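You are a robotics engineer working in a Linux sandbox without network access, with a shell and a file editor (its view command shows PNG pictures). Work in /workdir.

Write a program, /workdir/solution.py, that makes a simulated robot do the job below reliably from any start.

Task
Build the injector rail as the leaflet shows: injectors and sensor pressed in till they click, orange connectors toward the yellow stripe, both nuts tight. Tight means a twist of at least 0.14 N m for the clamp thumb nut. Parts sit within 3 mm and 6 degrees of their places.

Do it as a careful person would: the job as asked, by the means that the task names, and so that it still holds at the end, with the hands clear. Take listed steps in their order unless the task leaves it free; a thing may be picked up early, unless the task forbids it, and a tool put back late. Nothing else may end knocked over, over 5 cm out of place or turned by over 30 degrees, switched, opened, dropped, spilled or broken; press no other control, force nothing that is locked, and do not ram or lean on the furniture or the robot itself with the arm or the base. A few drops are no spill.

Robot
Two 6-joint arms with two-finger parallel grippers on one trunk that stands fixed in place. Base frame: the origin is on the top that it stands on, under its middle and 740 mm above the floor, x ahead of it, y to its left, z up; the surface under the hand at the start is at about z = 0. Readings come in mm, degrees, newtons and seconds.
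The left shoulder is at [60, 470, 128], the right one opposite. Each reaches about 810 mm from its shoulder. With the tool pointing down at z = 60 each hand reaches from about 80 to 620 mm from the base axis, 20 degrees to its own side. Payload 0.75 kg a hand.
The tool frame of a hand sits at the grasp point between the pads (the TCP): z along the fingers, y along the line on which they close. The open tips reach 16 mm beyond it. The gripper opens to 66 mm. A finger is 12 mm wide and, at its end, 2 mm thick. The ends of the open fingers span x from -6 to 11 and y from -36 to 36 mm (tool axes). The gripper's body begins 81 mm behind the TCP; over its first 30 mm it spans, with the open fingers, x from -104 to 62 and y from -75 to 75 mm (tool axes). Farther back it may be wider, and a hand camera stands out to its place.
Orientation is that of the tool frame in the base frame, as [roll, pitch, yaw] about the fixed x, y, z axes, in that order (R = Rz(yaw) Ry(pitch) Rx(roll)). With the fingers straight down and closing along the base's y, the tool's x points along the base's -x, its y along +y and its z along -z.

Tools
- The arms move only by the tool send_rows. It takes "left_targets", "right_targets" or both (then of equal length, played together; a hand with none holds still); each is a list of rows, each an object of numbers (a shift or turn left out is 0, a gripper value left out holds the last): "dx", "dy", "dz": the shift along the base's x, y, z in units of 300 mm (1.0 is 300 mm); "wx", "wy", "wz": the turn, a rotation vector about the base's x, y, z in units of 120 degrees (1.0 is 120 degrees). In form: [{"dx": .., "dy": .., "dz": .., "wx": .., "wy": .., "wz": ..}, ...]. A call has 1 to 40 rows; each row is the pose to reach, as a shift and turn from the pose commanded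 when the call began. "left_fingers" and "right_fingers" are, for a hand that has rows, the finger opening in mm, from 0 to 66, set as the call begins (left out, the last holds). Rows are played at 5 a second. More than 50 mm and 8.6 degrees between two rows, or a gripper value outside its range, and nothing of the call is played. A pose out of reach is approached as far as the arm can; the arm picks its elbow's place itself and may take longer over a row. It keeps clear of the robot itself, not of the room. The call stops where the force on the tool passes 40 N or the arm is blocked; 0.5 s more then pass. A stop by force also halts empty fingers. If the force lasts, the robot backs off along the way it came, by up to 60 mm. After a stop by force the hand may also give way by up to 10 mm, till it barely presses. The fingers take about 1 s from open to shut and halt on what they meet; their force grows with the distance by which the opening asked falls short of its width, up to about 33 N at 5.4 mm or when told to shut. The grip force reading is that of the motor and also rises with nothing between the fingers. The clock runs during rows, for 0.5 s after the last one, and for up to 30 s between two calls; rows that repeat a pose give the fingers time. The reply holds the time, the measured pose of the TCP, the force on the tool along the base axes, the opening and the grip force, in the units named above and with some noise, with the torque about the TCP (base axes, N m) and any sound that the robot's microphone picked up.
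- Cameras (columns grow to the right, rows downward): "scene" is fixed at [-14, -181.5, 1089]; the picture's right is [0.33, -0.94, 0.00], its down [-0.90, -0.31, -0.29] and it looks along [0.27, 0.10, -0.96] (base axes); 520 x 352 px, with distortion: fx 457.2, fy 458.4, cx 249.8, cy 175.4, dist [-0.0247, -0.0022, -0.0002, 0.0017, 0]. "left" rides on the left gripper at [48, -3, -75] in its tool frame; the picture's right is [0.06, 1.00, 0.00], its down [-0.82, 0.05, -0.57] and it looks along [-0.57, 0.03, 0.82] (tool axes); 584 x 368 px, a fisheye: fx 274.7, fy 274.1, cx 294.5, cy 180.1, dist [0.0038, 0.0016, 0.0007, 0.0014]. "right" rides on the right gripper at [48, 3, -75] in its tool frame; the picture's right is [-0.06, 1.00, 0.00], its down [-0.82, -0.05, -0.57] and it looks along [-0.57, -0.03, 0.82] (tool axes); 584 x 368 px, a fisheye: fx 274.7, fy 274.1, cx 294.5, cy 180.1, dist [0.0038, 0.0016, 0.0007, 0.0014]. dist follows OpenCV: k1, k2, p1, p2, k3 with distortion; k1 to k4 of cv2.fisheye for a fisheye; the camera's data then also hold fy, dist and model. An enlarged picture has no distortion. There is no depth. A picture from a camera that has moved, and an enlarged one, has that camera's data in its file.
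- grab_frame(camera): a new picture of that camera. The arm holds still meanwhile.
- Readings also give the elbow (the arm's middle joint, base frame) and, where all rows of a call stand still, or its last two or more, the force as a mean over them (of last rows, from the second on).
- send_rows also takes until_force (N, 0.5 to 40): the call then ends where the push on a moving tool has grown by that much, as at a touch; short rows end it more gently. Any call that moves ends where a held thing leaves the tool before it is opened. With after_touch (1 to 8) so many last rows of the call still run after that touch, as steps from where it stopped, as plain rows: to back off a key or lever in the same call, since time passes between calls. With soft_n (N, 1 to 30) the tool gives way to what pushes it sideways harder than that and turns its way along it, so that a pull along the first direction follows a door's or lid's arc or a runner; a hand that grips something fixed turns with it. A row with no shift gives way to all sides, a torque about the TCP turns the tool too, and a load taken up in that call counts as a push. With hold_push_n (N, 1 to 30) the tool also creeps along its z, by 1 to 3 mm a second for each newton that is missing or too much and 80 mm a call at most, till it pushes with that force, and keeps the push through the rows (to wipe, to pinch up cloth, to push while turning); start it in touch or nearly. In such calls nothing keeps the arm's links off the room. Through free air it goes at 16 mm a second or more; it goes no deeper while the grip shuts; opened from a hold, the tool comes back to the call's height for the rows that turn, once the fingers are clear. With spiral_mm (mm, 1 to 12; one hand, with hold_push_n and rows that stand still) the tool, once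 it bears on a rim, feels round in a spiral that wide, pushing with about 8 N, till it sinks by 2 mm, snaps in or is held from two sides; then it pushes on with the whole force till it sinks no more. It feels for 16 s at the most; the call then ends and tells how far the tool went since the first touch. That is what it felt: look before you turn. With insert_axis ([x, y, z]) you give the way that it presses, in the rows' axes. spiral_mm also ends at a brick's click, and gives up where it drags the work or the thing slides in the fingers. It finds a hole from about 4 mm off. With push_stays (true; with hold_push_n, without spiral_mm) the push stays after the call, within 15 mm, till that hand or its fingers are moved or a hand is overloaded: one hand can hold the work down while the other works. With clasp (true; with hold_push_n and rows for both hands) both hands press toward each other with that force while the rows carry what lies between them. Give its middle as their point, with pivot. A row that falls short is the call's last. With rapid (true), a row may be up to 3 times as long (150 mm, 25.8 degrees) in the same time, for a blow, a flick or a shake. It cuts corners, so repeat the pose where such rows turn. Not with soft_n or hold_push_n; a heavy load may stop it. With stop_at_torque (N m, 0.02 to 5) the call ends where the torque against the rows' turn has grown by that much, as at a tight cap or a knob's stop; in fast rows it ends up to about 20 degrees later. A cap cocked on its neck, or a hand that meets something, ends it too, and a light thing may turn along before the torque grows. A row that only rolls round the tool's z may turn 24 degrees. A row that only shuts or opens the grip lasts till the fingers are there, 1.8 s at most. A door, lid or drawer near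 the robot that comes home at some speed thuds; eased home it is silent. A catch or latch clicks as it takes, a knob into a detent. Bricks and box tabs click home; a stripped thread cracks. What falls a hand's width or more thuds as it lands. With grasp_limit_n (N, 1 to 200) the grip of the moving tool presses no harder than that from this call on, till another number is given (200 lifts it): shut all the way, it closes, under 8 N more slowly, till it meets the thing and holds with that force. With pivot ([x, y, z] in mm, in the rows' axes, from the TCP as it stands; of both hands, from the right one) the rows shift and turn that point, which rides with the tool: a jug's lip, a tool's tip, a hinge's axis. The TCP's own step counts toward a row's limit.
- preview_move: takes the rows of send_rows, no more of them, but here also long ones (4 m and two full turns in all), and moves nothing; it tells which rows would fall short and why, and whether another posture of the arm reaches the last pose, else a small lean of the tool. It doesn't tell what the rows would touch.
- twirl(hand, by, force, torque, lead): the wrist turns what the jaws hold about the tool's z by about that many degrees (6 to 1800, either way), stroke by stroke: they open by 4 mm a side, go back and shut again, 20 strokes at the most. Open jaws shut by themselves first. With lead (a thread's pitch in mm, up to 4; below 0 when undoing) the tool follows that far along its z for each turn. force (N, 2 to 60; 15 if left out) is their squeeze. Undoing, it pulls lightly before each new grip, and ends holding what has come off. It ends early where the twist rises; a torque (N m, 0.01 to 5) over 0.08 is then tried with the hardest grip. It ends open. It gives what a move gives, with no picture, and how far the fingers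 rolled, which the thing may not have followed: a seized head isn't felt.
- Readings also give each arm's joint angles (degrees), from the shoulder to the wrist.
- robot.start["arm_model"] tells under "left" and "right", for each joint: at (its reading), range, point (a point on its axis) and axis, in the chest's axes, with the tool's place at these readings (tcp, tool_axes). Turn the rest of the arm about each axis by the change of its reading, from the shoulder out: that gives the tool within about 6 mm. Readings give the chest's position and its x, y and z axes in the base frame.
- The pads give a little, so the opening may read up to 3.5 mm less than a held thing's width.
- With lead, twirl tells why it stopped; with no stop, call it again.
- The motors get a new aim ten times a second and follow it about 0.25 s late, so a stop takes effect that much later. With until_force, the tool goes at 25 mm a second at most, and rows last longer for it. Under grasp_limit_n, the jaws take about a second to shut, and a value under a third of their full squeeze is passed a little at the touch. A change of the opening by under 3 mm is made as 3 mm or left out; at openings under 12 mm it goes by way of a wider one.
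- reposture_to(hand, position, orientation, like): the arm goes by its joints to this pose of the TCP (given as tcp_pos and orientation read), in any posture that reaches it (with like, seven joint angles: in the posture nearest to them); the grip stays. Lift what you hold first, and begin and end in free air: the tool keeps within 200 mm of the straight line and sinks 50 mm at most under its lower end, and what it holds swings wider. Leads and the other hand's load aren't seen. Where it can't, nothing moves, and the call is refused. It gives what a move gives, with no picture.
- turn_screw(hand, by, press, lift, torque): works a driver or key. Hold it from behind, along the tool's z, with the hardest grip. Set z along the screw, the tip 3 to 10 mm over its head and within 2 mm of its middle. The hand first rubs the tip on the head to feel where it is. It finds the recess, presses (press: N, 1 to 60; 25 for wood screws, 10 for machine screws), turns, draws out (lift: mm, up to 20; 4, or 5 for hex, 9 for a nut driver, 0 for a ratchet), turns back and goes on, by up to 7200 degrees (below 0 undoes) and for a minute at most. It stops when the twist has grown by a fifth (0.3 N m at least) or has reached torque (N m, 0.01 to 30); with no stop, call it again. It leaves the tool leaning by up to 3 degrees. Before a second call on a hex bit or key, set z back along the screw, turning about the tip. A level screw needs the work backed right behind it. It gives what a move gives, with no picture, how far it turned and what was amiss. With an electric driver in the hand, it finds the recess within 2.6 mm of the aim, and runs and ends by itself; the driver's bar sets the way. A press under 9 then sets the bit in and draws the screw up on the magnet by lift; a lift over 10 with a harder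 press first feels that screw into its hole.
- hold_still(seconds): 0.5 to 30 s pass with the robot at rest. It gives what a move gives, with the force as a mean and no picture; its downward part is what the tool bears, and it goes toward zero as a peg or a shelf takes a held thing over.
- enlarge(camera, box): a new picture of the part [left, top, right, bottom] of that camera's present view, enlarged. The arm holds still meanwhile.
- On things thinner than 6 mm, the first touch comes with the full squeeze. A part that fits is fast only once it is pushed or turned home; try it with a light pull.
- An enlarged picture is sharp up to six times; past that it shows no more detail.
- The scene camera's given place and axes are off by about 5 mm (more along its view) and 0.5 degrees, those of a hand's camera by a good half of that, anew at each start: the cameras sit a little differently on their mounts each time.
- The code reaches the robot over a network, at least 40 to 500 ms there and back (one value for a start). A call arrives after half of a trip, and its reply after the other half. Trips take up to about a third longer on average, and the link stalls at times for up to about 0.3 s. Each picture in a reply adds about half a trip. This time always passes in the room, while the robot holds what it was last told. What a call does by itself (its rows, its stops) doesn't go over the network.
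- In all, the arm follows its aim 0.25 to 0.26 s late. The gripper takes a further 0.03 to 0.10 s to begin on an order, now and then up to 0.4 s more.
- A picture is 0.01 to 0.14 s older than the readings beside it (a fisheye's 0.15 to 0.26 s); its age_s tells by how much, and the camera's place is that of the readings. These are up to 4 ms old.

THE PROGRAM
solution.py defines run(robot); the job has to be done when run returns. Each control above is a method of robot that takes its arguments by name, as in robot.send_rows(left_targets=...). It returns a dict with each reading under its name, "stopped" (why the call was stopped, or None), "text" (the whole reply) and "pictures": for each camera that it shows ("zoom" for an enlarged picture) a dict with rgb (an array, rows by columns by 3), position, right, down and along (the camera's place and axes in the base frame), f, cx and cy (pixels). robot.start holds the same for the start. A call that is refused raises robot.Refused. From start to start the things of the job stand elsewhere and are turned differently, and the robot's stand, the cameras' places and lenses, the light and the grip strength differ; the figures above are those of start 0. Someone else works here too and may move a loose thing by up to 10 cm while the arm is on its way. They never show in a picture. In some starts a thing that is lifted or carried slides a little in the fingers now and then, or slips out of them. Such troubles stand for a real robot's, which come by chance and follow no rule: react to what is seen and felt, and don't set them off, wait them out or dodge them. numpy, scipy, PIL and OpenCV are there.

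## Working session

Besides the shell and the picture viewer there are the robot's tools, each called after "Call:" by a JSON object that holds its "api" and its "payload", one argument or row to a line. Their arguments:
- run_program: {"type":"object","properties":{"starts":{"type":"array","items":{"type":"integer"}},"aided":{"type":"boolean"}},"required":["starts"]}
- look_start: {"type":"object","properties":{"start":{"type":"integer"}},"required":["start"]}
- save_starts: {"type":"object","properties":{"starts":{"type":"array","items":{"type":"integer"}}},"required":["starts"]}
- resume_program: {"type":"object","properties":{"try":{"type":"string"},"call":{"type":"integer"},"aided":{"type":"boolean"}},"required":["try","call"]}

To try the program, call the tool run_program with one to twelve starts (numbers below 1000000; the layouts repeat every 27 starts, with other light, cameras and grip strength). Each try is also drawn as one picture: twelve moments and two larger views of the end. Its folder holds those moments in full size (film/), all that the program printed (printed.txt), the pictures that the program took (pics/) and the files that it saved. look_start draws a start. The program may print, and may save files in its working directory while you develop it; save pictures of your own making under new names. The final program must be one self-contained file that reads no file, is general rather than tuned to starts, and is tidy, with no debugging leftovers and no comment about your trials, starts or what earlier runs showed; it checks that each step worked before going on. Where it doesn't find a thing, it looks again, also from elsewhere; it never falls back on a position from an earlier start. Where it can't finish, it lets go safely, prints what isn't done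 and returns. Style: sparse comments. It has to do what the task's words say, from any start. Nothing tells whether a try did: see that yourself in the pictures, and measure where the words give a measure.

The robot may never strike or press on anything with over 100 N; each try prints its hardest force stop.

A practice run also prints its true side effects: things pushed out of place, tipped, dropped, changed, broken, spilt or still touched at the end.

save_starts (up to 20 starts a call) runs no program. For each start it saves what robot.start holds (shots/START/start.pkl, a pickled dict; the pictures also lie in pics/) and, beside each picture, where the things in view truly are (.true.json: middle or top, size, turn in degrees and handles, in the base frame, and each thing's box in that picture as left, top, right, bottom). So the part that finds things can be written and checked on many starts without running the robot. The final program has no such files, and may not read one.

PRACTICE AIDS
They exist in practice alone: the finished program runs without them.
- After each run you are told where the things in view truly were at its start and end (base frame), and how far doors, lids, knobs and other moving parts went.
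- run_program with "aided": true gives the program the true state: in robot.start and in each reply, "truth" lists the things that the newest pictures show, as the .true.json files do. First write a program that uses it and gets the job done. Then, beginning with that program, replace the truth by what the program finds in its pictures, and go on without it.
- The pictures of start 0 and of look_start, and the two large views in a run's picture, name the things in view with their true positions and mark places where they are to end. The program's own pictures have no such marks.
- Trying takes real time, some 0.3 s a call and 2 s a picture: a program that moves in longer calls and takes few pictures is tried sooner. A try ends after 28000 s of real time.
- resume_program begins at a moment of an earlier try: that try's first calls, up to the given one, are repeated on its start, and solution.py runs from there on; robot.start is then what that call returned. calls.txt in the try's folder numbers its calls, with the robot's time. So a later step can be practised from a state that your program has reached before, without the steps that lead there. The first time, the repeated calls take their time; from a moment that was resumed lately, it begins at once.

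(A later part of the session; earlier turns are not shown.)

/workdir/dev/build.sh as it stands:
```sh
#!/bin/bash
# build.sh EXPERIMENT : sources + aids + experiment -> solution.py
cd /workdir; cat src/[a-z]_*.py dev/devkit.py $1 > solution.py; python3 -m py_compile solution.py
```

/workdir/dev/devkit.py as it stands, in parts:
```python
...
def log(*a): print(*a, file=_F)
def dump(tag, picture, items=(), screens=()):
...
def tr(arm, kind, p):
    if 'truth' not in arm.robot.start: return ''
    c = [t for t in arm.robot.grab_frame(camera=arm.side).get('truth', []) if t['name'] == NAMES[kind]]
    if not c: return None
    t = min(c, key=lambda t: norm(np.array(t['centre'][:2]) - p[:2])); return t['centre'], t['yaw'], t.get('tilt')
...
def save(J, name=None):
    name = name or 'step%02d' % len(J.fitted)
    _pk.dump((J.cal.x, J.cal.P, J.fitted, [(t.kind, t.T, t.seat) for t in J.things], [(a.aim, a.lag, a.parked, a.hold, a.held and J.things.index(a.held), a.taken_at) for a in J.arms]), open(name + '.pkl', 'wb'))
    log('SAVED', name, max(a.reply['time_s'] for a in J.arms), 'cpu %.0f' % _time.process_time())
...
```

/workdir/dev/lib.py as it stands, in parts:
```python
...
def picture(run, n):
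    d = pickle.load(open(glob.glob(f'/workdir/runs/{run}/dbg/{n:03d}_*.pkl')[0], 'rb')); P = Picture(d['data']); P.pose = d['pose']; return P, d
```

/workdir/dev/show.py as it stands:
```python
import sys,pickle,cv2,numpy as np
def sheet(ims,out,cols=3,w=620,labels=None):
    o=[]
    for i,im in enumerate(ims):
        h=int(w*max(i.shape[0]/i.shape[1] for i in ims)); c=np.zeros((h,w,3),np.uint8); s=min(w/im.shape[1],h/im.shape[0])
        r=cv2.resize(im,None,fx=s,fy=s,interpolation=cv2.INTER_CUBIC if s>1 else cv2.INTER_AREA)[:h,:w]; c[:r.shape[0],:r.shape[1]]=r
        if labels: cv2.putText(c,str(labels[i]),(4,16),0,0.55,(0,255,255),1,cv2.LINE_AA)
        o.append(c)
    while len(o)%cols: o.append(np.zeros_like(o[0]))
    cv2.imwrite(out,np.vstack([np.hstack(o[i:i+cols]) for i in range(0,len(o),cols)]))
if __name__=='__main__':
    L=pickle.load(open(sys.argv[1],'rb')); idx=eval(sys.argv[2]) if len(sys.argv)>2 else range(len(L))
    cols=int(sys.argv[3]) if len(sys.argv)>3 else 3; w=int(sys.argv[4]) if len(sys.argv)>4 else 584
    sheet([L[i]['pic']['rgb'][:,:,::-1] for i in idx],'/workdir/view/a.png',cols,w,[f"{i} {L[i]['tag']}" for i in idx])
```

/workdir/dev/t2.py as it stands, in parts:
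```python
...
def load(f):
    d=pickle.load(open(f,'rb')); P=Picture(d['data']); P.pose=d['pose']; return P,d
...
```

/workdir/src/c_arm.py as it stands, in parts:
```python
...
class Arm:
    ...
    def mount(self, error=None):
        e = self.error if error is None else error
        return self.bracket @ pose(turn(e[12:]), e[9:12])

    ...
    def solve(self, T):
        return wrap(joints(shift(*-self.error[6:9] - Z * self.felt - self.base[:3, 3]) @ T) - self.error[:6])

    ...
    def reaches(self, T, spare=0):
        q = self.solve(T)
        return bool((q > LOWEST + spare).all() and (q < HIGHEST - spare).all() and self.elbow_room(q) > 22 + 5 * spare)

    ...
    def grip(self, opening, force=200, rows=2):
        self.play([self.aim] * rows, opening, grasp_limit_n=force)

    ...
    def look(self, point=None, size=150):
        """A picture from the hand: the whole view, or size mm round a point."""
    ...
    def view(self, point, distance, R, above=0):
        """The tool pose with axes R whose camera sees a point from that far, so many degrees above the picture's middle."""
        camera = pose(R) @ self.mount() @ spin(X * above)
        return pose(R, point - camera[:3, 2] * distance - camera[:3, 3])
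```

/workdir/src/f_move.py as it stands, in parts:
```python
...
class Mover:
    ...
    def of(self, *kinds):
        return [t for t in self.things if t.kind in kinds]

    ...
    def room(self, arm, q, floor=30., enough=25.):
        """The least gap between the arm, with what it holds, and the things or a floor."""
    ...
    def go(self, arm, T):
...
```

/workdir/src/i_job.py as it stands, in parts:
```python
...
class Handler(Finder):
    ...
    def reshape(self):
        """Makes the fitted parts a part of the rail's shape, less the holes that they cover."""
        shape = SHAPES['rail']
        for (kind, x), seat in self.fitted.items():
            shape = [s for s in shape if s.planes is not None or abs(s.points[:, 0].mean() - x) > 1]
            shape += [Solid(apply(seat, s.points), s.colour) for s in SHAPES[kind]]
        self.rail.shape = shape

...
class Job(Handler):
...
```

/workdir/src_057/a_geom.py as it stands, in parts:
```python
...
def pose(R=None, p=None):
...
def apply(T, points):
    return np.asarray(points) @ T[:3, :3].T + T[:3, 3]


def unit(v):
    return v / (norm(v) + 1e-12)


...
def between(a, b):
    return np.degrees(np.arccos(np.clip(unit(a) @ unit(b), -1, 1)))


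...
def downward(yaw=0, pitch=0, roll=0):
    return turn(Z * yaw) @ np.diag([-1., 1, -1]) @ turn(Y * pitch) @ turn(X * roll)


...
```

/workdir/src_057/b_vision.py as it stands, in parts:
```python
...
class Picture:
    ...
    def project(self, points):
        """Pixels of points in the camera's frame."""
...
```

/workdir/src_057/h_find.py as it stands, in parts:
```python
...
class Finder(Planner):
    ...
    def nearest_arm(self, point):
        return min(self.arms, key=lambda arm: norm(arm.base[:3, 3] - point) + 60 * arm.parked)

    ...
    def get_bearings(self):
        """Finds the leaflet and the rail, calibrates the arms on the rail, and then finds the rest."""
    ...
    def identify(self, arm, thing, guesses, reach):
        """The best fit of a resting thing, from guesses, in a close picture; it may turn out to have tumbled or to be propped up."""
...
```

```bash
cd /workdir/dev; cat sh.py; python3 sh.py 063_start15 "[105,106,108,110]" 4 380; cp ../view/a.png ../view/b.png; python3 sh.py 063_start22 "[134,135,137,139,148,149,151,153]" 4 380; python3 -c "
from PIL import Image
a=Image.open('/workdir/view/b.png');b=Image.open('/workdir/view/a.png');c=Image.new('RGB',(max(a.width,b.width),a.height+b.height));c.paste(a,(0,0));c.paste(b,(0,a.height));c.save('/workdir/view/a.png')"
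```

```text
import sys,glob,cv2,os
from show import sheet
run=sys.argv[1]; run=sorted(glob.glob('/workdir/runs/*'))[-1] if run=='last' else sorted(glob.glob(f'/workdir/runs/*{run}*'))[-1]
fs=sorted(glob.glob(run+'/dbg/*.jpg')); a=sys.argv[2]
if a[0].isdigit() or a[0] in '[r-':
    idx=list(eval(a)); fs=[f for i in idx for f in fs if int(os.path.basename(f).split('_')[0])==(i if i>0 else len(fs)+1+i)]
else: fs=[f for f in fs if a in os.path.basename(f)]
cols=int(sys.argv[3]) if len(sys.argv)>3 else 4; w=int(sys.argv[4]) if len(sys.argv)>4 else 400
sheet([cv2.imread(f) for f in fs],'/workdir/view/a.png',cols,w,[os.path.basename(f)[:-4] for f in fs]); print(run,len(fs))
/workdir/runs/063_start15 4
/workdir/runs/063_start22 8
```

View /workdir/view/a.png

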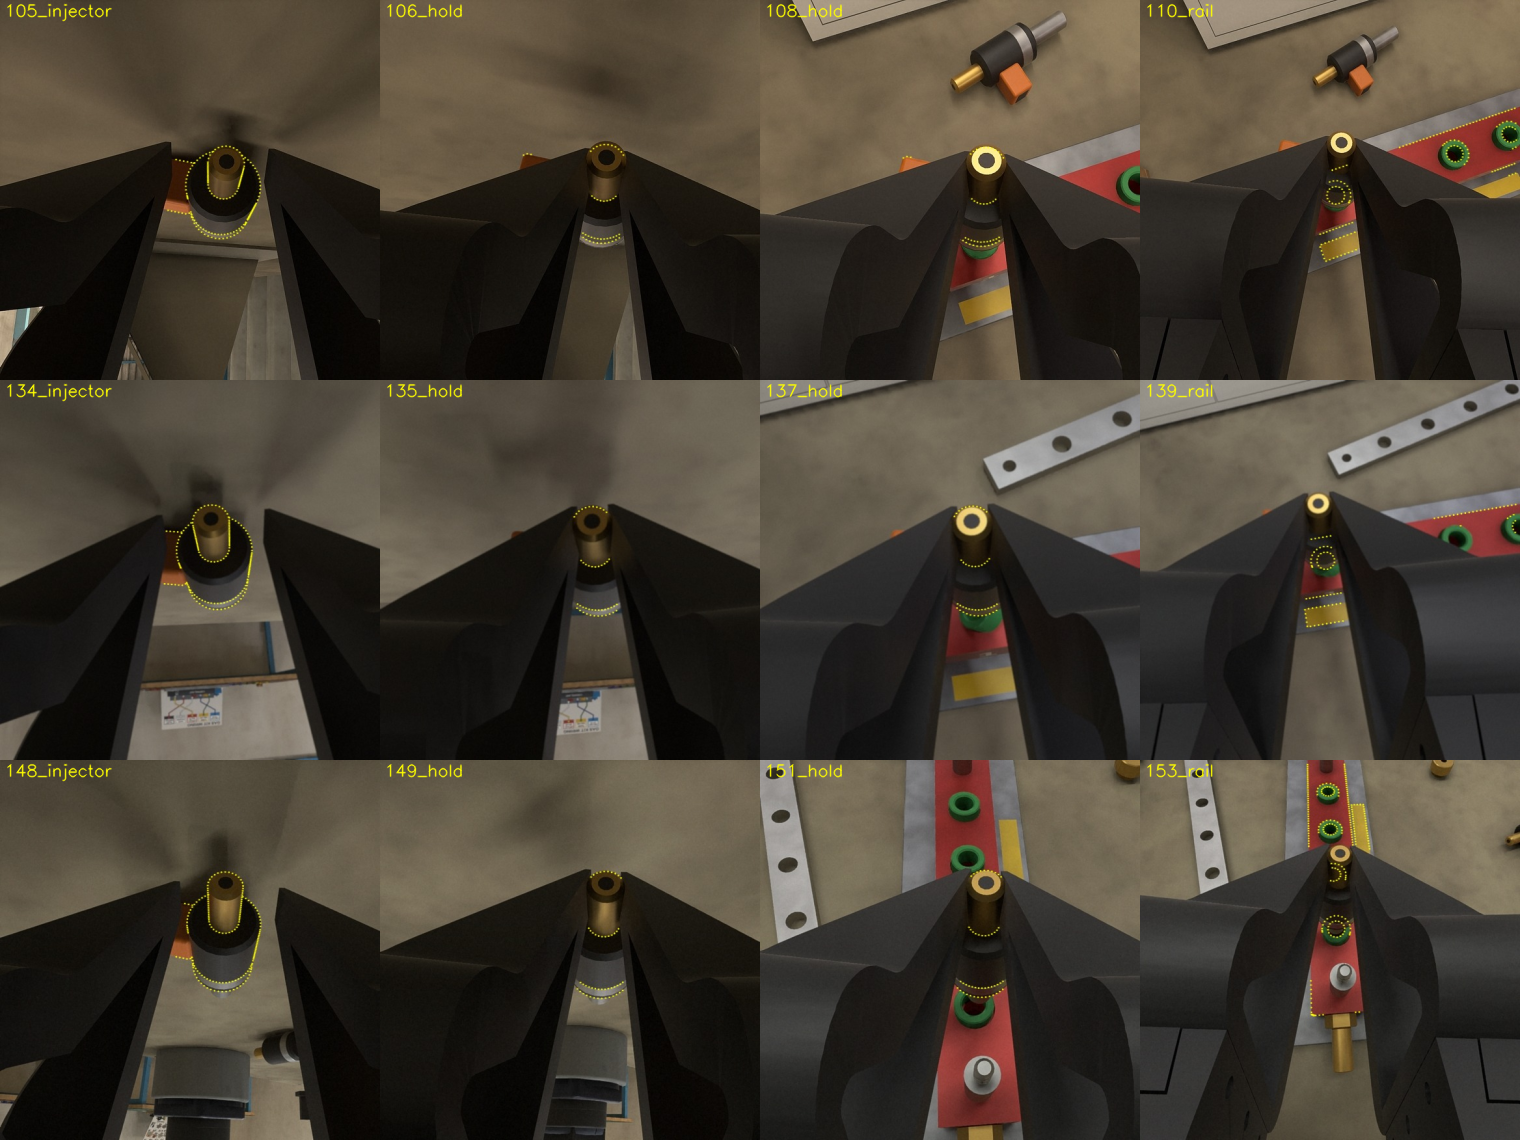

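```bash
cd /workdir; cat src/b_vision.py; cat dev/lib.py; ls runs/063_start15/pics | head -5; ls runs/063_start15/dbg | grep "injector.*jpg" | head -30
```

```text
# ---------------------------------------------------------------- pictures


class Picture:
    def __init__(self, data):
        self.data, self.rgb, self.f = data, data['rgb'], data['f']
        self.given = pose(np.array([data['right'], data['down'], data['along']]).T, data['position'])
        self.pose = self.given
        self.maps = {}

    def project(self, points):
        """Pixels of points in the camera's frame."""
        c, d = np.atleast_2d(points), self.data
        r = np.hypot(c[:, 0], c[:, 1]) + 1e-9
        if d.get('model') == 'fisheye':
            t = np.arctan2(r, c[:, 2])
            gain = t * np.polyval(np.r_[d['dist'][::-1], 1], t * t) / r
        else:
            gain = 1 / np.maximum(c[:, 2], 1e-3)
            if 'dist' in d:
                gain = gain * np.polyval([d['dist'][1], d['dist'][0], 1], np.minimum(r * gain, 1) ** 2)
        return c[:, :2] * gain[:, None] * [self.f, d.get('fy', self.f)] + [d['cx'], d['cy']]

    def feature(self, colour):
        """A map that is higher on that colour than on what surrounds it."""
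        if colour not in self.maps:
            image = cv2.GaussianBlur(self.rgb.astype('f4'), (0, 0), .8) + 12
            R, G, B = (image / 100).transpose(2, 0, 1)
            r, g, b = np.log(image).transpose(2, 0, 1)
            self.maps[colour] = {'red': R - G, 'orange': 1.5 * np.minimum(R - G, 2.5 * (G - B)), 'yellow': G - B, 'brass': 2 * (G - B),
                                 'green': 1.5 * (g - r).clip(-.05), 'blue': b - r, 'steel': 3 * (b - r), 'wood': 3 * (r - b),
                                 'black': -(r + g + b) / 3, 'lit': r, 'lit green': g}[colour]
        return self.maps[colour]

    def edges(self, pixels, normals, colours, blur):
        """How sharply each colour falls off outward at pixels (points x trials x 2), from -1 to 1."""
        out = np.zeros(pixels.shape[:2], 'f4')
        for colour in set(colours):
            key, rows = (colour, round(blur, 1)), colours == colour
            if key not in self.maps:
                soft = cv2.GaussianBlur(self.feature(colour), (0, 0), blur)
                self.maps[key] = np.dstack([cv2.Sobel(soft, -1, 1, 0), cv2.Sobel(soft, -1, 0, 1)]) * np.float32(-.31 * np.hypot(blur, 1.2))
            slope = cv2.remap(self.maps[key], pixels[rows].astype('f4'), None, cv2.INTER_LINEAR)
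            out[rows] = (slope * normals[rows, None]).sum(2)
        return out / (np.abs(out) + .15)


def hidden(points, eye, solids, margin):
    out = np.zeros(len(points), bool)
    for s in solids:
        if s.planes is not None:
            a = points @ s.planes[:, :3].T + s.planes[:, 3] - margin
            b = (eye - points) @ s.planes[:, :3].T
            t = -a / np.where(np.abs(b) < 1e-9, 1e-9, b)
            out |= np.where(b < 0, t, 0).max(1).clip(0) < np.where(b >= 0, t, 1).min(1)
    return out


def outline(shape, T, picture, screens=()):
    """The visible outline of a shape at T in the camera's frame: points, pixels, outward normals, colours."""
    P, D, C = [np.zeros((0, 3))], [np.zeros((0, 3))], []
    for s in shape:
        c = apply(T, s.points)
        if s.colour is None or c[:, 2].max() < 20:
            continue
        hull = cv2.convexHull((1000 * c[:, :2] / c[:, 2:].clip(5)).astype('f4'), returnPoints=False)[:, 0]
        a, b = s.points[hull], s.points[np.roll(hull, -1)]
        length = norm(b - a, axis=1)
        end = np.cumsum(length)
        n = int(np.clip(end[-1] * picture.f / norm(c, axis=1).min() / 6, 16, 300))
        at = (np.arange(n) + .5) * end[-1] / n
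        k = np.searchsorted(end, at)
        along = (b - a)[k] / length[k, None]
        P.append(b[k] - along * (end[k] - at)[:, None])
        D.append(-along if s.planes is None else along)
        C += [s.colour] * n
    P, D, C = np.vstack(P), np.vstack(D), np.array(C, str)
    c = apply(T, P)
    u = picture.project(c)
    t = picture.project(apply(T, P + .05 * D)) - u
    N = np.c_[t[:, 1], -t[:, 0]] / (norm(t, axis=1)[:, None] + 1e-12)
    keep = (c[:, 2] > 10) & (u > 4).all(1) & (u < np.array(picture.rgb.shape[1::-1]) - 5).all(1)
    eye, rim = inv(T)[:3, 3], np.char.startswith(C, 'lit') * np.sign(P[:, 2] - 1)
    keep[keep] = ~hidden((P + Z * rim[:, None])[keep], eye, shape, -.15)
    brass = keep & (C == 'brass')
    keep[brass] = ~hidden(P[brass], 2 * P[brass] - eye, [s for s in shape if s.colour == 'brass'], -.15)
    for solids, S in screens:
        keep[keep] = ~hidden(apply(inv(S), c[keep]), inv(S)[:3, 3], solids, .4)
    return P[keep], u[keep], N[keep], C[keep]


class Fit:
    """Fits a shape's outline to a picture, from a guess with the given spread (mm, degrees; base axes).

    T is the pose in the base frame, count the outline's points in view, score the share of them found within slack,
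    info how well the picture fixes the pose, and spread the doubt that is left.
    """

    def __init__(self, shape, guess, picture, screens=(), reach=6., spread=(5, 5, 5, 3, 3, 3), centre=None, slack=.25):
        self.T, self.score, self.count, self.centre = guess, 0., 0, np.zeros(3)
        eye = inv(picture.pose)
        screens = [(solids, eye @ S) for solids, S in screens]
        P, u, N, C = outline(shape, eye @ guess, picture, screens)
        if len(P) < 12:
            return
        self.centre = centre = P.mean(0) if centre is None else np.asarray(centre, float)
        scale = picture.f / norm(apply(eye @ guess, centre))
        prior = np.diag(1 / np.array(spread, float) ** 2) if np.ndim(spread) == 1 else inv(spread)
        T = guess
        if reach * scale > 5:
            step = max(1.2, reach * scale / 25)
            g = np.arange(-reach * scale, reach * scale + .1, step)
            grid = np.stack(np.meshgrid(g, g), -1).reshape(-1, 2)
            score = picture.edges(u[:, None] + grid, N, C, max(step, .5 * scale)).clip(0).mean(0)
            best = grid[(score * (1 - .15 * (grid ** 2).sum(1) / (reach * scale) ** 2)).argmax()]
            c = apply(guess, centre)
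            J = (picture.project(apply(eye, c + np.eye(3))) - picture.project(apply(eye, c))).T
            T = shift(*np.linalg.solve(100 * J.T @ J + prior[:3, :3], 100 * J.T @ best)) @ guess
        for span in np.maximum(np.array([2.5, 2, 1.3, .8, .5, .4]).clip(0, reach) * scale, [4, 4, 3, 3, 2.5, 2]):
            P, u, N, C = outline(shape, eye @ T, picture, screens)
            if len(P) < 12:
                return
            t = np.linspace(-span, span, 41)
            S = picture.edges(u[:, None] + t[:, None] * N[:, None], N, C, max(.7, span / 8))
            S[:, 1:-1] *= (S[:, 1:-1] >= S[:, :-2]) & (S[:, 1:-1] > S[:, 2:])
            S = S[:, 1:-1] * (1 - .4 * (t[1:-1] / span) ** 2)
            d, sure = t[1:-1][S.argmax(1)], (2 * S.max(1) - .3).clip(0, 1)
            J = np.stack([((picture.project(apply(eye @ nudge(T, .01 * e, centre), P)) - u) * N).sum(1) * 100 for e in np.eye(6)], 1)
            pull, x = prior @ difference(T, guess, centre), np.zeros(6)
            for tolerance in span / np.array([1, 2, 3, 4]):
                H = J.T * sure / (1 + ((d - J @ x) / tolerance) ** 2) ** 2 / max(2, span / 2) ** 2
                x = np.linalg.solve(H @ J + prior, H @ d - pull)
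            T = nudge(T, x, centre)
        found = (sure > .2) & (np.abs(d - J @ x) < max(1.2, slack * scale, picture.f / 650))
        self.shares = {colour: found[C == colour].mean() for colour in set(C)}
        self.score = np.average(list(self.shares.values()), weights=[(C == colour).sum() ** .5 for colour in self.shares])
        self.T, self.count, self.info, self.spread = T, len(P), H @ J, inv(H @ J + prior)


import glob, pickle, json, os, sys
exec(compile(''.join(open(f).read() for f in sorted(glob.glob('/workdir/src/[a-z]_*.py'))), 'src', 'exec'))
np.set_printoptions(precision=2, suppress=True, linewidth=200)
def log(*a): pass
def dump(*a): return 0
from show import sheet
def survey(path):
    d = pickle.load(open(path, 'rb')); ps = []
    for p in d['pictures']:
        P = Picture(p['data']); P.pose = p['pose']; P.tag = p['tag']; ps.append(P)
    truth = []
    for t in [t for ts in d['truth'] for t in ts]:
        if not any(u['name'] == t['name'] and norm(np.subtract(u['centre'], t['centre'])) < 5 for u in truth): truth.append(t)
    return ps, truth, d['rail']
def crop(P, p, size, out=240):
    c = apply(inv(P.pose), p); u = P.project(c)[0]; h = size / 2 * P.f / norm(c)
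    M = np.array([[out / 2 / h, 0, out / 2 - u[0] * out / 2 / h], [0, out / 2 / h, out / 2 - u[1] * out / 2 / h]])
    return cv2.warpAffine(P.rgb[:, :, ::-1], M, (out, out), flags=cv2.INTER_CUBIC)
import types, time
def job(run, step=None):
    run = sorted(glob.glob(f'/workdir/runs/{run}'))[-1]; s = int(run.split('start')[1].split('_')[0]) % 27
    J = Job(types.SimpleNamespace(start=pickle.load(open(f'/workdir/shots/{s}/start.pkl', 'rb'))))
    path = sorted(glob.glob(run + '/step*.pkl'))[-1] if step is None else run + '/step%02d.pkl' % step
    x, P, J.fitted, things, arms = pickle.load(open(path, 'rb')); J.things = J.of('wall')
    for k, T, seat in things:
        if k == 'wall': continue
        t = Thing(k, T); J.things.append(t); t.seat = seat
    J.rail = J.of('rail')[0]; J.cal = Calibration(J.arms, J.rail); J.cal.x, J.cal.P = x, P; J.cal.publish(); J.reshape(); J.surveyed = True; J.place_wall()
    return J
def picture(run, n):
    d = pickle.load(open(glob.glob(f'/workdir/runs/{run}/dbg/{n:03d}_*.pkl')[0], 'rb')); P = Picture(d['data']); P.pose = d['pose']; return P, d
000_left.json
000_left.png
000_right.json
000_right.png
000_scene.json
018_injector.jpg
025_injector.jpg
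026_injector.jpg
032_injector.jpg
038_injector.jpg
039_injector.jpg
104_injector.jpg
105_injector.jpg
112_set_injector.jpg
113_set_injector.jpg
114_set_injector.jpg
115_set_injector.jpg
117_injector.jpg
118_injector.jpg
119_injector.jpg
127_set_injector.jpg
```

```bash
cd /workdir; cat > dev/x14.py <<'E'
def run(robot):
    J = Job(robot); J.get_bearings()
    for kind in ('injector', 'sensor'):
        n = 0
        for thing in J.of(kind):
            arm = J.nearest_arm(thing.middle)
            opts = []
            for yaw in range(0, 360, 10):
                T = arm.view(thing.middle, 125, downward(yaw, -20), 0)
                T = arm.view(thing.middle, 135, downward(yaw, 22), 12) if between((T @ arm.mount())[:3, 3] - thing.middle, Z) > 30 else T
                if arm.reaches(T, 3) and J.room(arm, arm.solve(T), 0) > 8:
                    opts.append((abs(T[:3, 0] @ thing.T[:3, 2]), T))
            if not opts: continue
            T = min(opts, key=lambda o: o[0])[1]
            try: J.go(arm, T)
            except Trouble as e: log(e); continue
            arm.grip(66, rows=3)
            fit = J.identify(arm, thing, [thing.T], 6); thing.T = fit.T
            log(between((arm.tool @ arm.mount())[:3, 3] - thing.middle, Z), tr(arm, kind, thing.middle))
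            for z in ((8, 32, 66) if kind == 'injector' else (10, 35)):
                dump('close', arm.look(apply(thing.T, (0, 0, z)), 30), [(thing.shape, thing.T)])
            n += 1
            if n == 2: break
E
bash dev/build.sh dev/x14.py
```

```text
(no output)
```

Call:
{"api": "run_program", "payload": {
  "starts": [15],
  "aided": true
}}

```text
start 15: the program ran to its end; ended at 147 s after 95 calls; force stops 0; side effects: none; picture: runs/064_start15/film.png
truly, at the start (base frame, mm): injector rail body middle [280.0, -42.0, 45.0], turned -90.0 degrees; injector seal middle [89.0, 207.0, 6.0], turned 158.0 degrees; injector seal middle [400.0, 319.0, 6.0], turned 29.0 degrees; injector seal middle [194.0, 39.0, 6.0], turned 57.0 degrees; injector seal middle [379.0, 84.0, 6.0], turned -118.0 degrees; clamp bar middle [236.0, -240.0, 4.0], turned -5.0 degrees; gas injector middle [221.0, 241.0, 10.0], turned 170.0 degrees; gas injector middle [375.0, -25.0, 10.0], turned -164.0 degrees; gas injector middle [476.0, 249.0, 10.0], turned -163.0 degrees; gas injector middle [177.0, -76.0, 10.0], turned -24.0 degrees; clamp thumb nut middle [466.0, -371.0, 8.0], turned 101.0 degrees; clamp thumb nut middle [174.0, -148.0, 8.0], turned -41.0 degrees; pressure sensor middle [87.0, -228.0, 11.0], turned 112.0 degrees; injector block middle [315.0, 250.0, 16.0], turned -90.0 degrees; leaflet middle [529.0, -125.0, 133.0], turned -88.0 degrees; sensor block middle [360.0, -360.0, 10.0], turned -90.0 degrees
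truly, at the end (base frame, mm): injector rail body middle [280.0, -42.0, 45.0], turned -90.0 degrees; injector seal middle [89.0, 207.0, 6.0], turned 158.0 degrees; injector seal middle [400.0, 319.0, 6.0], turned 29.0 degrees; injector seal middle [194.0, 39.0, 6.0], turned 57.0 degrees; injector seal middle [379.0, 84.0, 6.0], turned -118.0 degrees; clamp bar middle [236.0, -240.0, 4.0], turned -5.0 degrees; gas injector middle [221.0, 241.0, 10.0], turned 170.0 degrees; gas injector middle [375.0, -25.0, 10.0], turned -164.0 degrees; gas injector middle [476.0, 249.0, 10.0], turned -163.0 degrees; gas injector middle [177.0, -76.0, 10.0], turned -24.0 degrees; clamp thumb nut middle [466.0, -371.0, 8.0], turned 101.0 degrees; clamp thumb nut middle [174.0, -148.0, 8.0], turned -41.0 degrees; pressure sensor middle [87.0, -228.0, 11.0], turned 112.0 degrees; sensor block middle [360.0, -360.0, 10.0], turned -90.0 degrees; injector block middle [315.0, 250.0, 16.0], turned -90.0 degrees; leaflet middle [529.0, -125.0, 133.0], turned -88.0 degrees
```

```bash
cd /workdir/dev; tail -22 ../runs/064_start15/out.txt | cut -c1-200; python3 sh.py 064_start15 close 3 520
```

```text
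  #35 injector 0.92 145 [-3.48 -1.8   0.08 -0.54  1.41 -3.33] brass 1.0 black 0.9 orange 0.9
FOUND injector [482.84 244.54   9.89] [-0.29  0.96 -0.  ]
     flat 0.21 propped 0.21 [ 0.6  -0.57 -0.63  0.1  -1.26 -1.38]
  #36 injector 0.21 155 [-1.03 -0.49 -0.   -0.   -0.02  4.4 ] brass 0.2 black 0.1 orange 0.4
     flat 0.24 propped 0.25 [ 21.03 -22.2    0.14 128.72  99.52  15.73]
  #37 injector 0.24 81 [  -5.39    5.79   -2.34 -133.47  -92.22  -14.05] brass 0.3 black 0.0 orange 0.5
  #38 seal 1.00 65 [-0.37 -1.24  0.    0.01 -0.01  0.  ] green 1.0 lit green 1.0
FOUND seal [407.5  314.92   5.5 ] [-0. -0.  1.]
  #39 seal 1.00 49 [ 1.78  1.33  0.   -0.    0.01 -0.  ] green 1.0 lit green 1.0
FOUND seal [ 95.27 204.74   5.5 ] [0. 0. 1.]
  #41 injector 0.95 170 [-1.25  0.18  0.12  0.2   2.04 -3.43] brass 1.0 black 0.9 orange 1.0
FOUND injector [227.96 239.32   9.98] [ 0.18  0.98 -0.  ]
leaflet [('0.94', array([ 439.65, -133.61]), np.float64(-88.73445251959426))]
     flat 0.61 propped 0.93 [ 0.08 -0.04 -2.16  0.02  1.04 -0.31]
  #45 injector 0.93 172 [ 0.01 -0.91 -1.92  0.84  1.13  0.36] brass 0.9 black 1.0 orange 0.9
2.0728470261634833 ([375.0, -25.0, 10.0], -164.0, 90)
     flat 0.49 propped 0.93 [ 0.12 -0.05 -2.93 -0.59 -0.9  -0.86]
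  #49 injector 0.93 172 [-0.78 -0.25 -2.02 -0.17 -1.47  0.18] brass 0.9 black 1.0 orange 0.8
1.8106279914508838 ([177.0, -76.0, 10.0], -24.0, 90)
     flat 0.88 propped 0.94 [-0.01  0.04 -0.81  0.12  0.05  0.  ]
  #53 sensor 0.88 234 [-0.86 -1.66 -0.2  -0.19 -0.08  0.13] brass 0.7 black 1.0 blue 1.0
1.907237029047252 ([87.0, -228.0, 11.0], 112.0, 90)
/workdir/runs/064_start15 8
```

View /workdir/view/a.png

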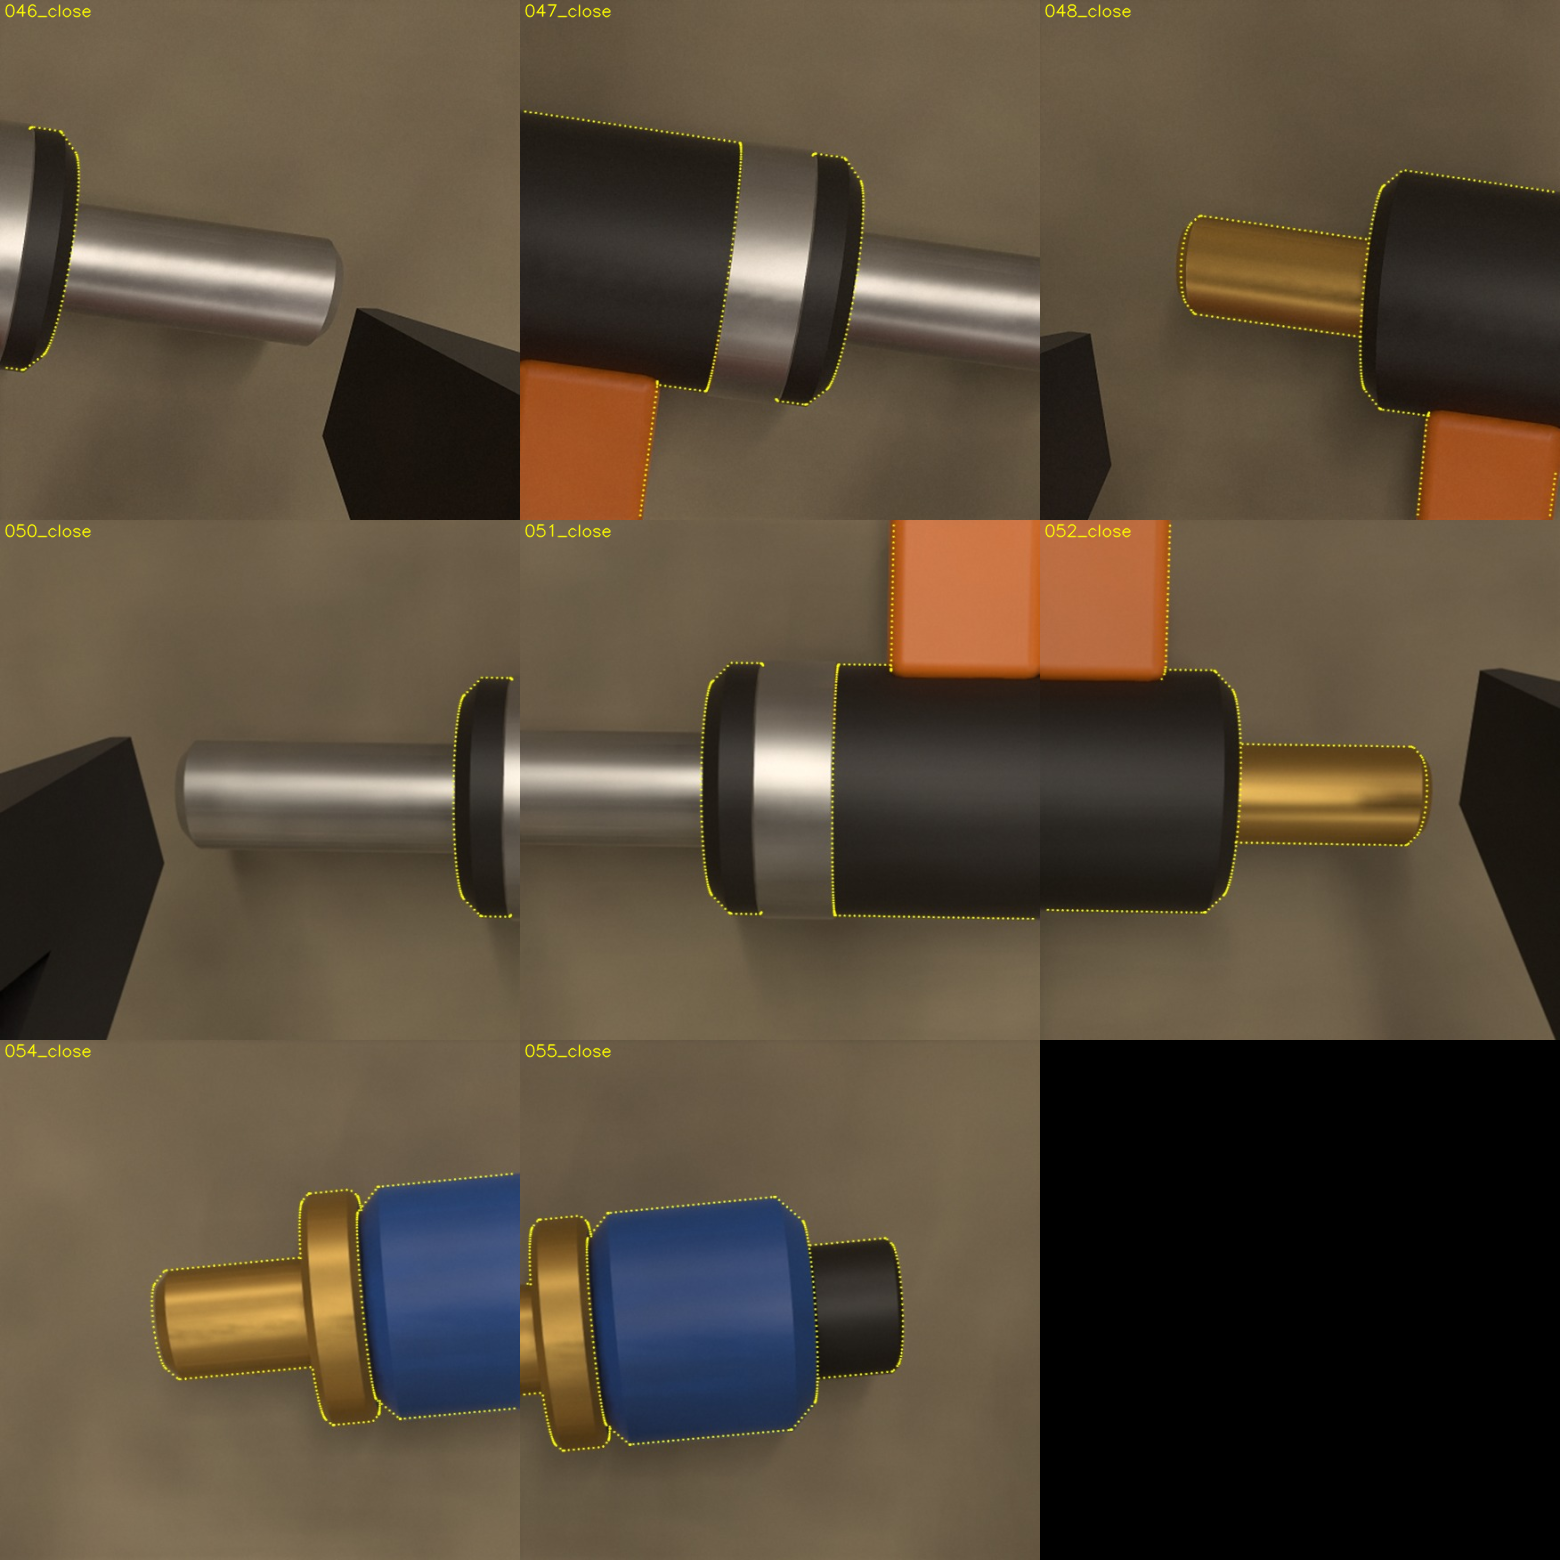

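```bash
cd /workdir; python3 - <<'E'
import json,glob
seen=set()
for s in (15,22,3):
  for f in glob.glob(f'shots/{s}/pics/*.true.json'):
    d=json.load(open(f))
    for t in (d if isinstance(d,list) else d.get('things',d)):
        if (s,t['name']) not in seen and t['name'] in ('gas injector','pressure sensor','injector seal','clamp thumb nut','injector rail body','clamp bar'):
            seen.add((s,t['name'])); print(s,{k:v for k,v in t.items() if k not in('box',)})
E
cd dev; cat > t30.py <<'E'
from lib import *
import sys
# unwrap the injector's silhouette: radius against height, from the close pictures
for n in (47,51,48,52,46,50):
    P,d=picture('064_start15',n); T=d['items'][0]
    eye=apply(inv(T),P.pose[:3,3]); side=unit(np.cross(Z,eye*(1,1,0)))
    z0={47:20,51:20,48:54,52:54,46:-4,50:-4}[n]
    zs=np.arange(z0,z0+28,.04); rs=np.arange(-14,14,.04)
    G=zs[None,:,None]*Z+rs[:,None,None]*side
    u=P.project(apply(inv(P.pose)@T,G.reshape(-1,3))).reshape(len(rs),len(zs),2).astype('f4')
    im=cv2.remap(P.rgb[:,:,::-1],u,None,cv2.INTER_CUBIC)
    im=(255*(im/255.)**.6).astype('u1')
    for r in (-11,11,-5,5,-4.5,4.5): 
        if (abs(r)==4.5 and z0==54) or (abs(r)==5 and z0<54) or abs(r)==11: im[int((r+14)/.04),::8]=(0,255,255)
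    for z in range(int(z0),z0+28,2):
        x=int((z-z0)/.04); im[:10,x]=255; im[345:355,x]=(0,255,255); cv2.putText(im,str(z),(x,22),0,.4,(255,255,255))
    cv2.imwrite(f'/tmp/u{n}.png',im); print(n,eye)
sheet([cv2.imread(f'/tmp/u{n}.png') for n in (47,51,52,50)],'/workdir/view/a.png',2,700,['47','51','52','50'])
E
python3 t30.py
```

```text
15 {'name': 'injector rail body', 'centre': [280.0, -42.0, 45.0], 'size': [301.0, 80.0, 90.0], 'yaw': -90.0, 'tilt': 0, 'foot_top_z': [0.0, 90.0]}
15 {'name': 'injector seal', 'centre': [89.0, 207.0, 6.0], 'size': [18.0, 18.0, 11.0], 'yaw': 158.0, 'tilt': 0, 'foot_top_z': [0.0, 11.0]}
15 {'name': 'clamp bar', 'centre': [236.0, -240.0, 4.0], 'size': [212.0, 22.0, 8.0], 'yaw': -5.0, 'tilt': 0, 'foot_top_z': [0.0, 8.0]}
15 {'name': 'gas injector', 'centre': [221.0, 241.0, 10.0], 'size': [22.0, 36.0, 78.0], 'yaw': 170.0, 'tilt': 90, 'foot_top_z': [-4.0, 23.0]}
15 {'name': 'clamp thumb nut', 'centre': [466.0, -371.0, 8.0], 'size': [22.0, 22.0, 16.0], 'yaw': 101.0, 'tilt': 0, 'foot_top_z': [0.0, 16.0]}
15 {'name': 'pressure sensor', 'centre': [87.0, -228.0, 11.0], 'size': [21.0, 21.0, 46.0], 'yaw': 112.0, 'tilt': 90, 'foot_top_z': [0.0, 21.0]}
22 {'name': 'injector rail body', 'centre': [293.0, -193.0, 45.0], 'size': [301.0, 80.0, 90.0], 'yaw': -99.0, 'tilt': 0, 'foot_top_z': [0.0, 90.0]}
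22 {'name': 'injector seal', 'centre': [428.0, -26.0, 6.0], 'size': [18.0, 18.0, 11.0], 'yaw': -56.0, 'tilt': 0, 'foot_top_z': [0.0, 11.0]}
22 {'name': 'clamp bar', 'centre': [396.0, -259.0, 4.0], 'size': [212.0, 22.0, 8.0], 'yaw': -84.0, 'tilt': 0, 'foot_top_z': [0.0, 8.0]}
22 {'name': 'gas injector', 'centre': [133.0, 37.0, 10.0], 'size': [22.0, 36.0, 78.0], 'yaw': -73.0, 'tilt': 90, 'foot_top_z': [-4.0, 23.0]}
22 {'name': 'clamp thumb nut', 'centre': [150.0, -289.0, 8.0], 'size': [22.0, 22.0, 16.0], 'yaw': 0.0, 'tilt': 0, 'foot_top_z': [0.0, 16.0]}
22 {'name': 'pressure sensor', 'centre': [472.0, -355.0, 11.0], 'size': [21.0, 21.0, 46.0], 'yaw': -125.0, 'tilt': 90, 'foot_top_z': [0.0, 21.0]}
3 {'name': 'injector rail body', 'centre': [280.0, 58.0, 45.0], 'size': [301.0, 80.0, 90.0], 'yaw': -90.0, 'tilt': 0, 'foot_top_z': [0.0, 90.0]}
3 {'name': 'injector seal', 'centre': [427.0, 134.0, 6.0], 'size': [18.0, 18.0, 11.0], 'yaw': -132.0, 'tilt': 0, 'foot_top_z': [0.0, 11.0]}
3 {'name': 'clamp bar', 'centre': [266.0, -278.0, 4.0], 'size': [212.0, 22.0, 8.0], 'yaw': -98.0, 'tilt': 0, 'foot_top_z': [0.0, 8.0]}
3 {'name': 'gas injector', 'centre': [476.0, 321.0, 10.0], 'size': [22.0, 36.0, 78.0], 'yaw': 62.0, 'tilt': 90, 'foot_top_z': [-4.0, 23.0]}
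3 {'name': 'clamp thumb nut', 'centre': [71.0, -224.0, 8.0], 'size': [22.0, 22.0, 16.0], 'yaw': 18.0, 'tilt': 0, 'foot_top_z': [0.0, 16.0]}
3 {'name': 'pressure sensor', 'centre': [465.0, -236.0, 11.0], 'size': [21.0, 21.0, 46.0], 'yaw': -101.0, 'tilt': 90, 'foot_top_z': [0.0, 21.0]}
47 [-134.6   -15.41   44.28]
51 [-136.09   -5.17   41.61]
48 [-134.8   -15.42   44.18]
52 [-136.08   -5.17   41.61]
46 [-134.6   -15.41   44.28]
50 [-136.09   -5.17   41.61]
```

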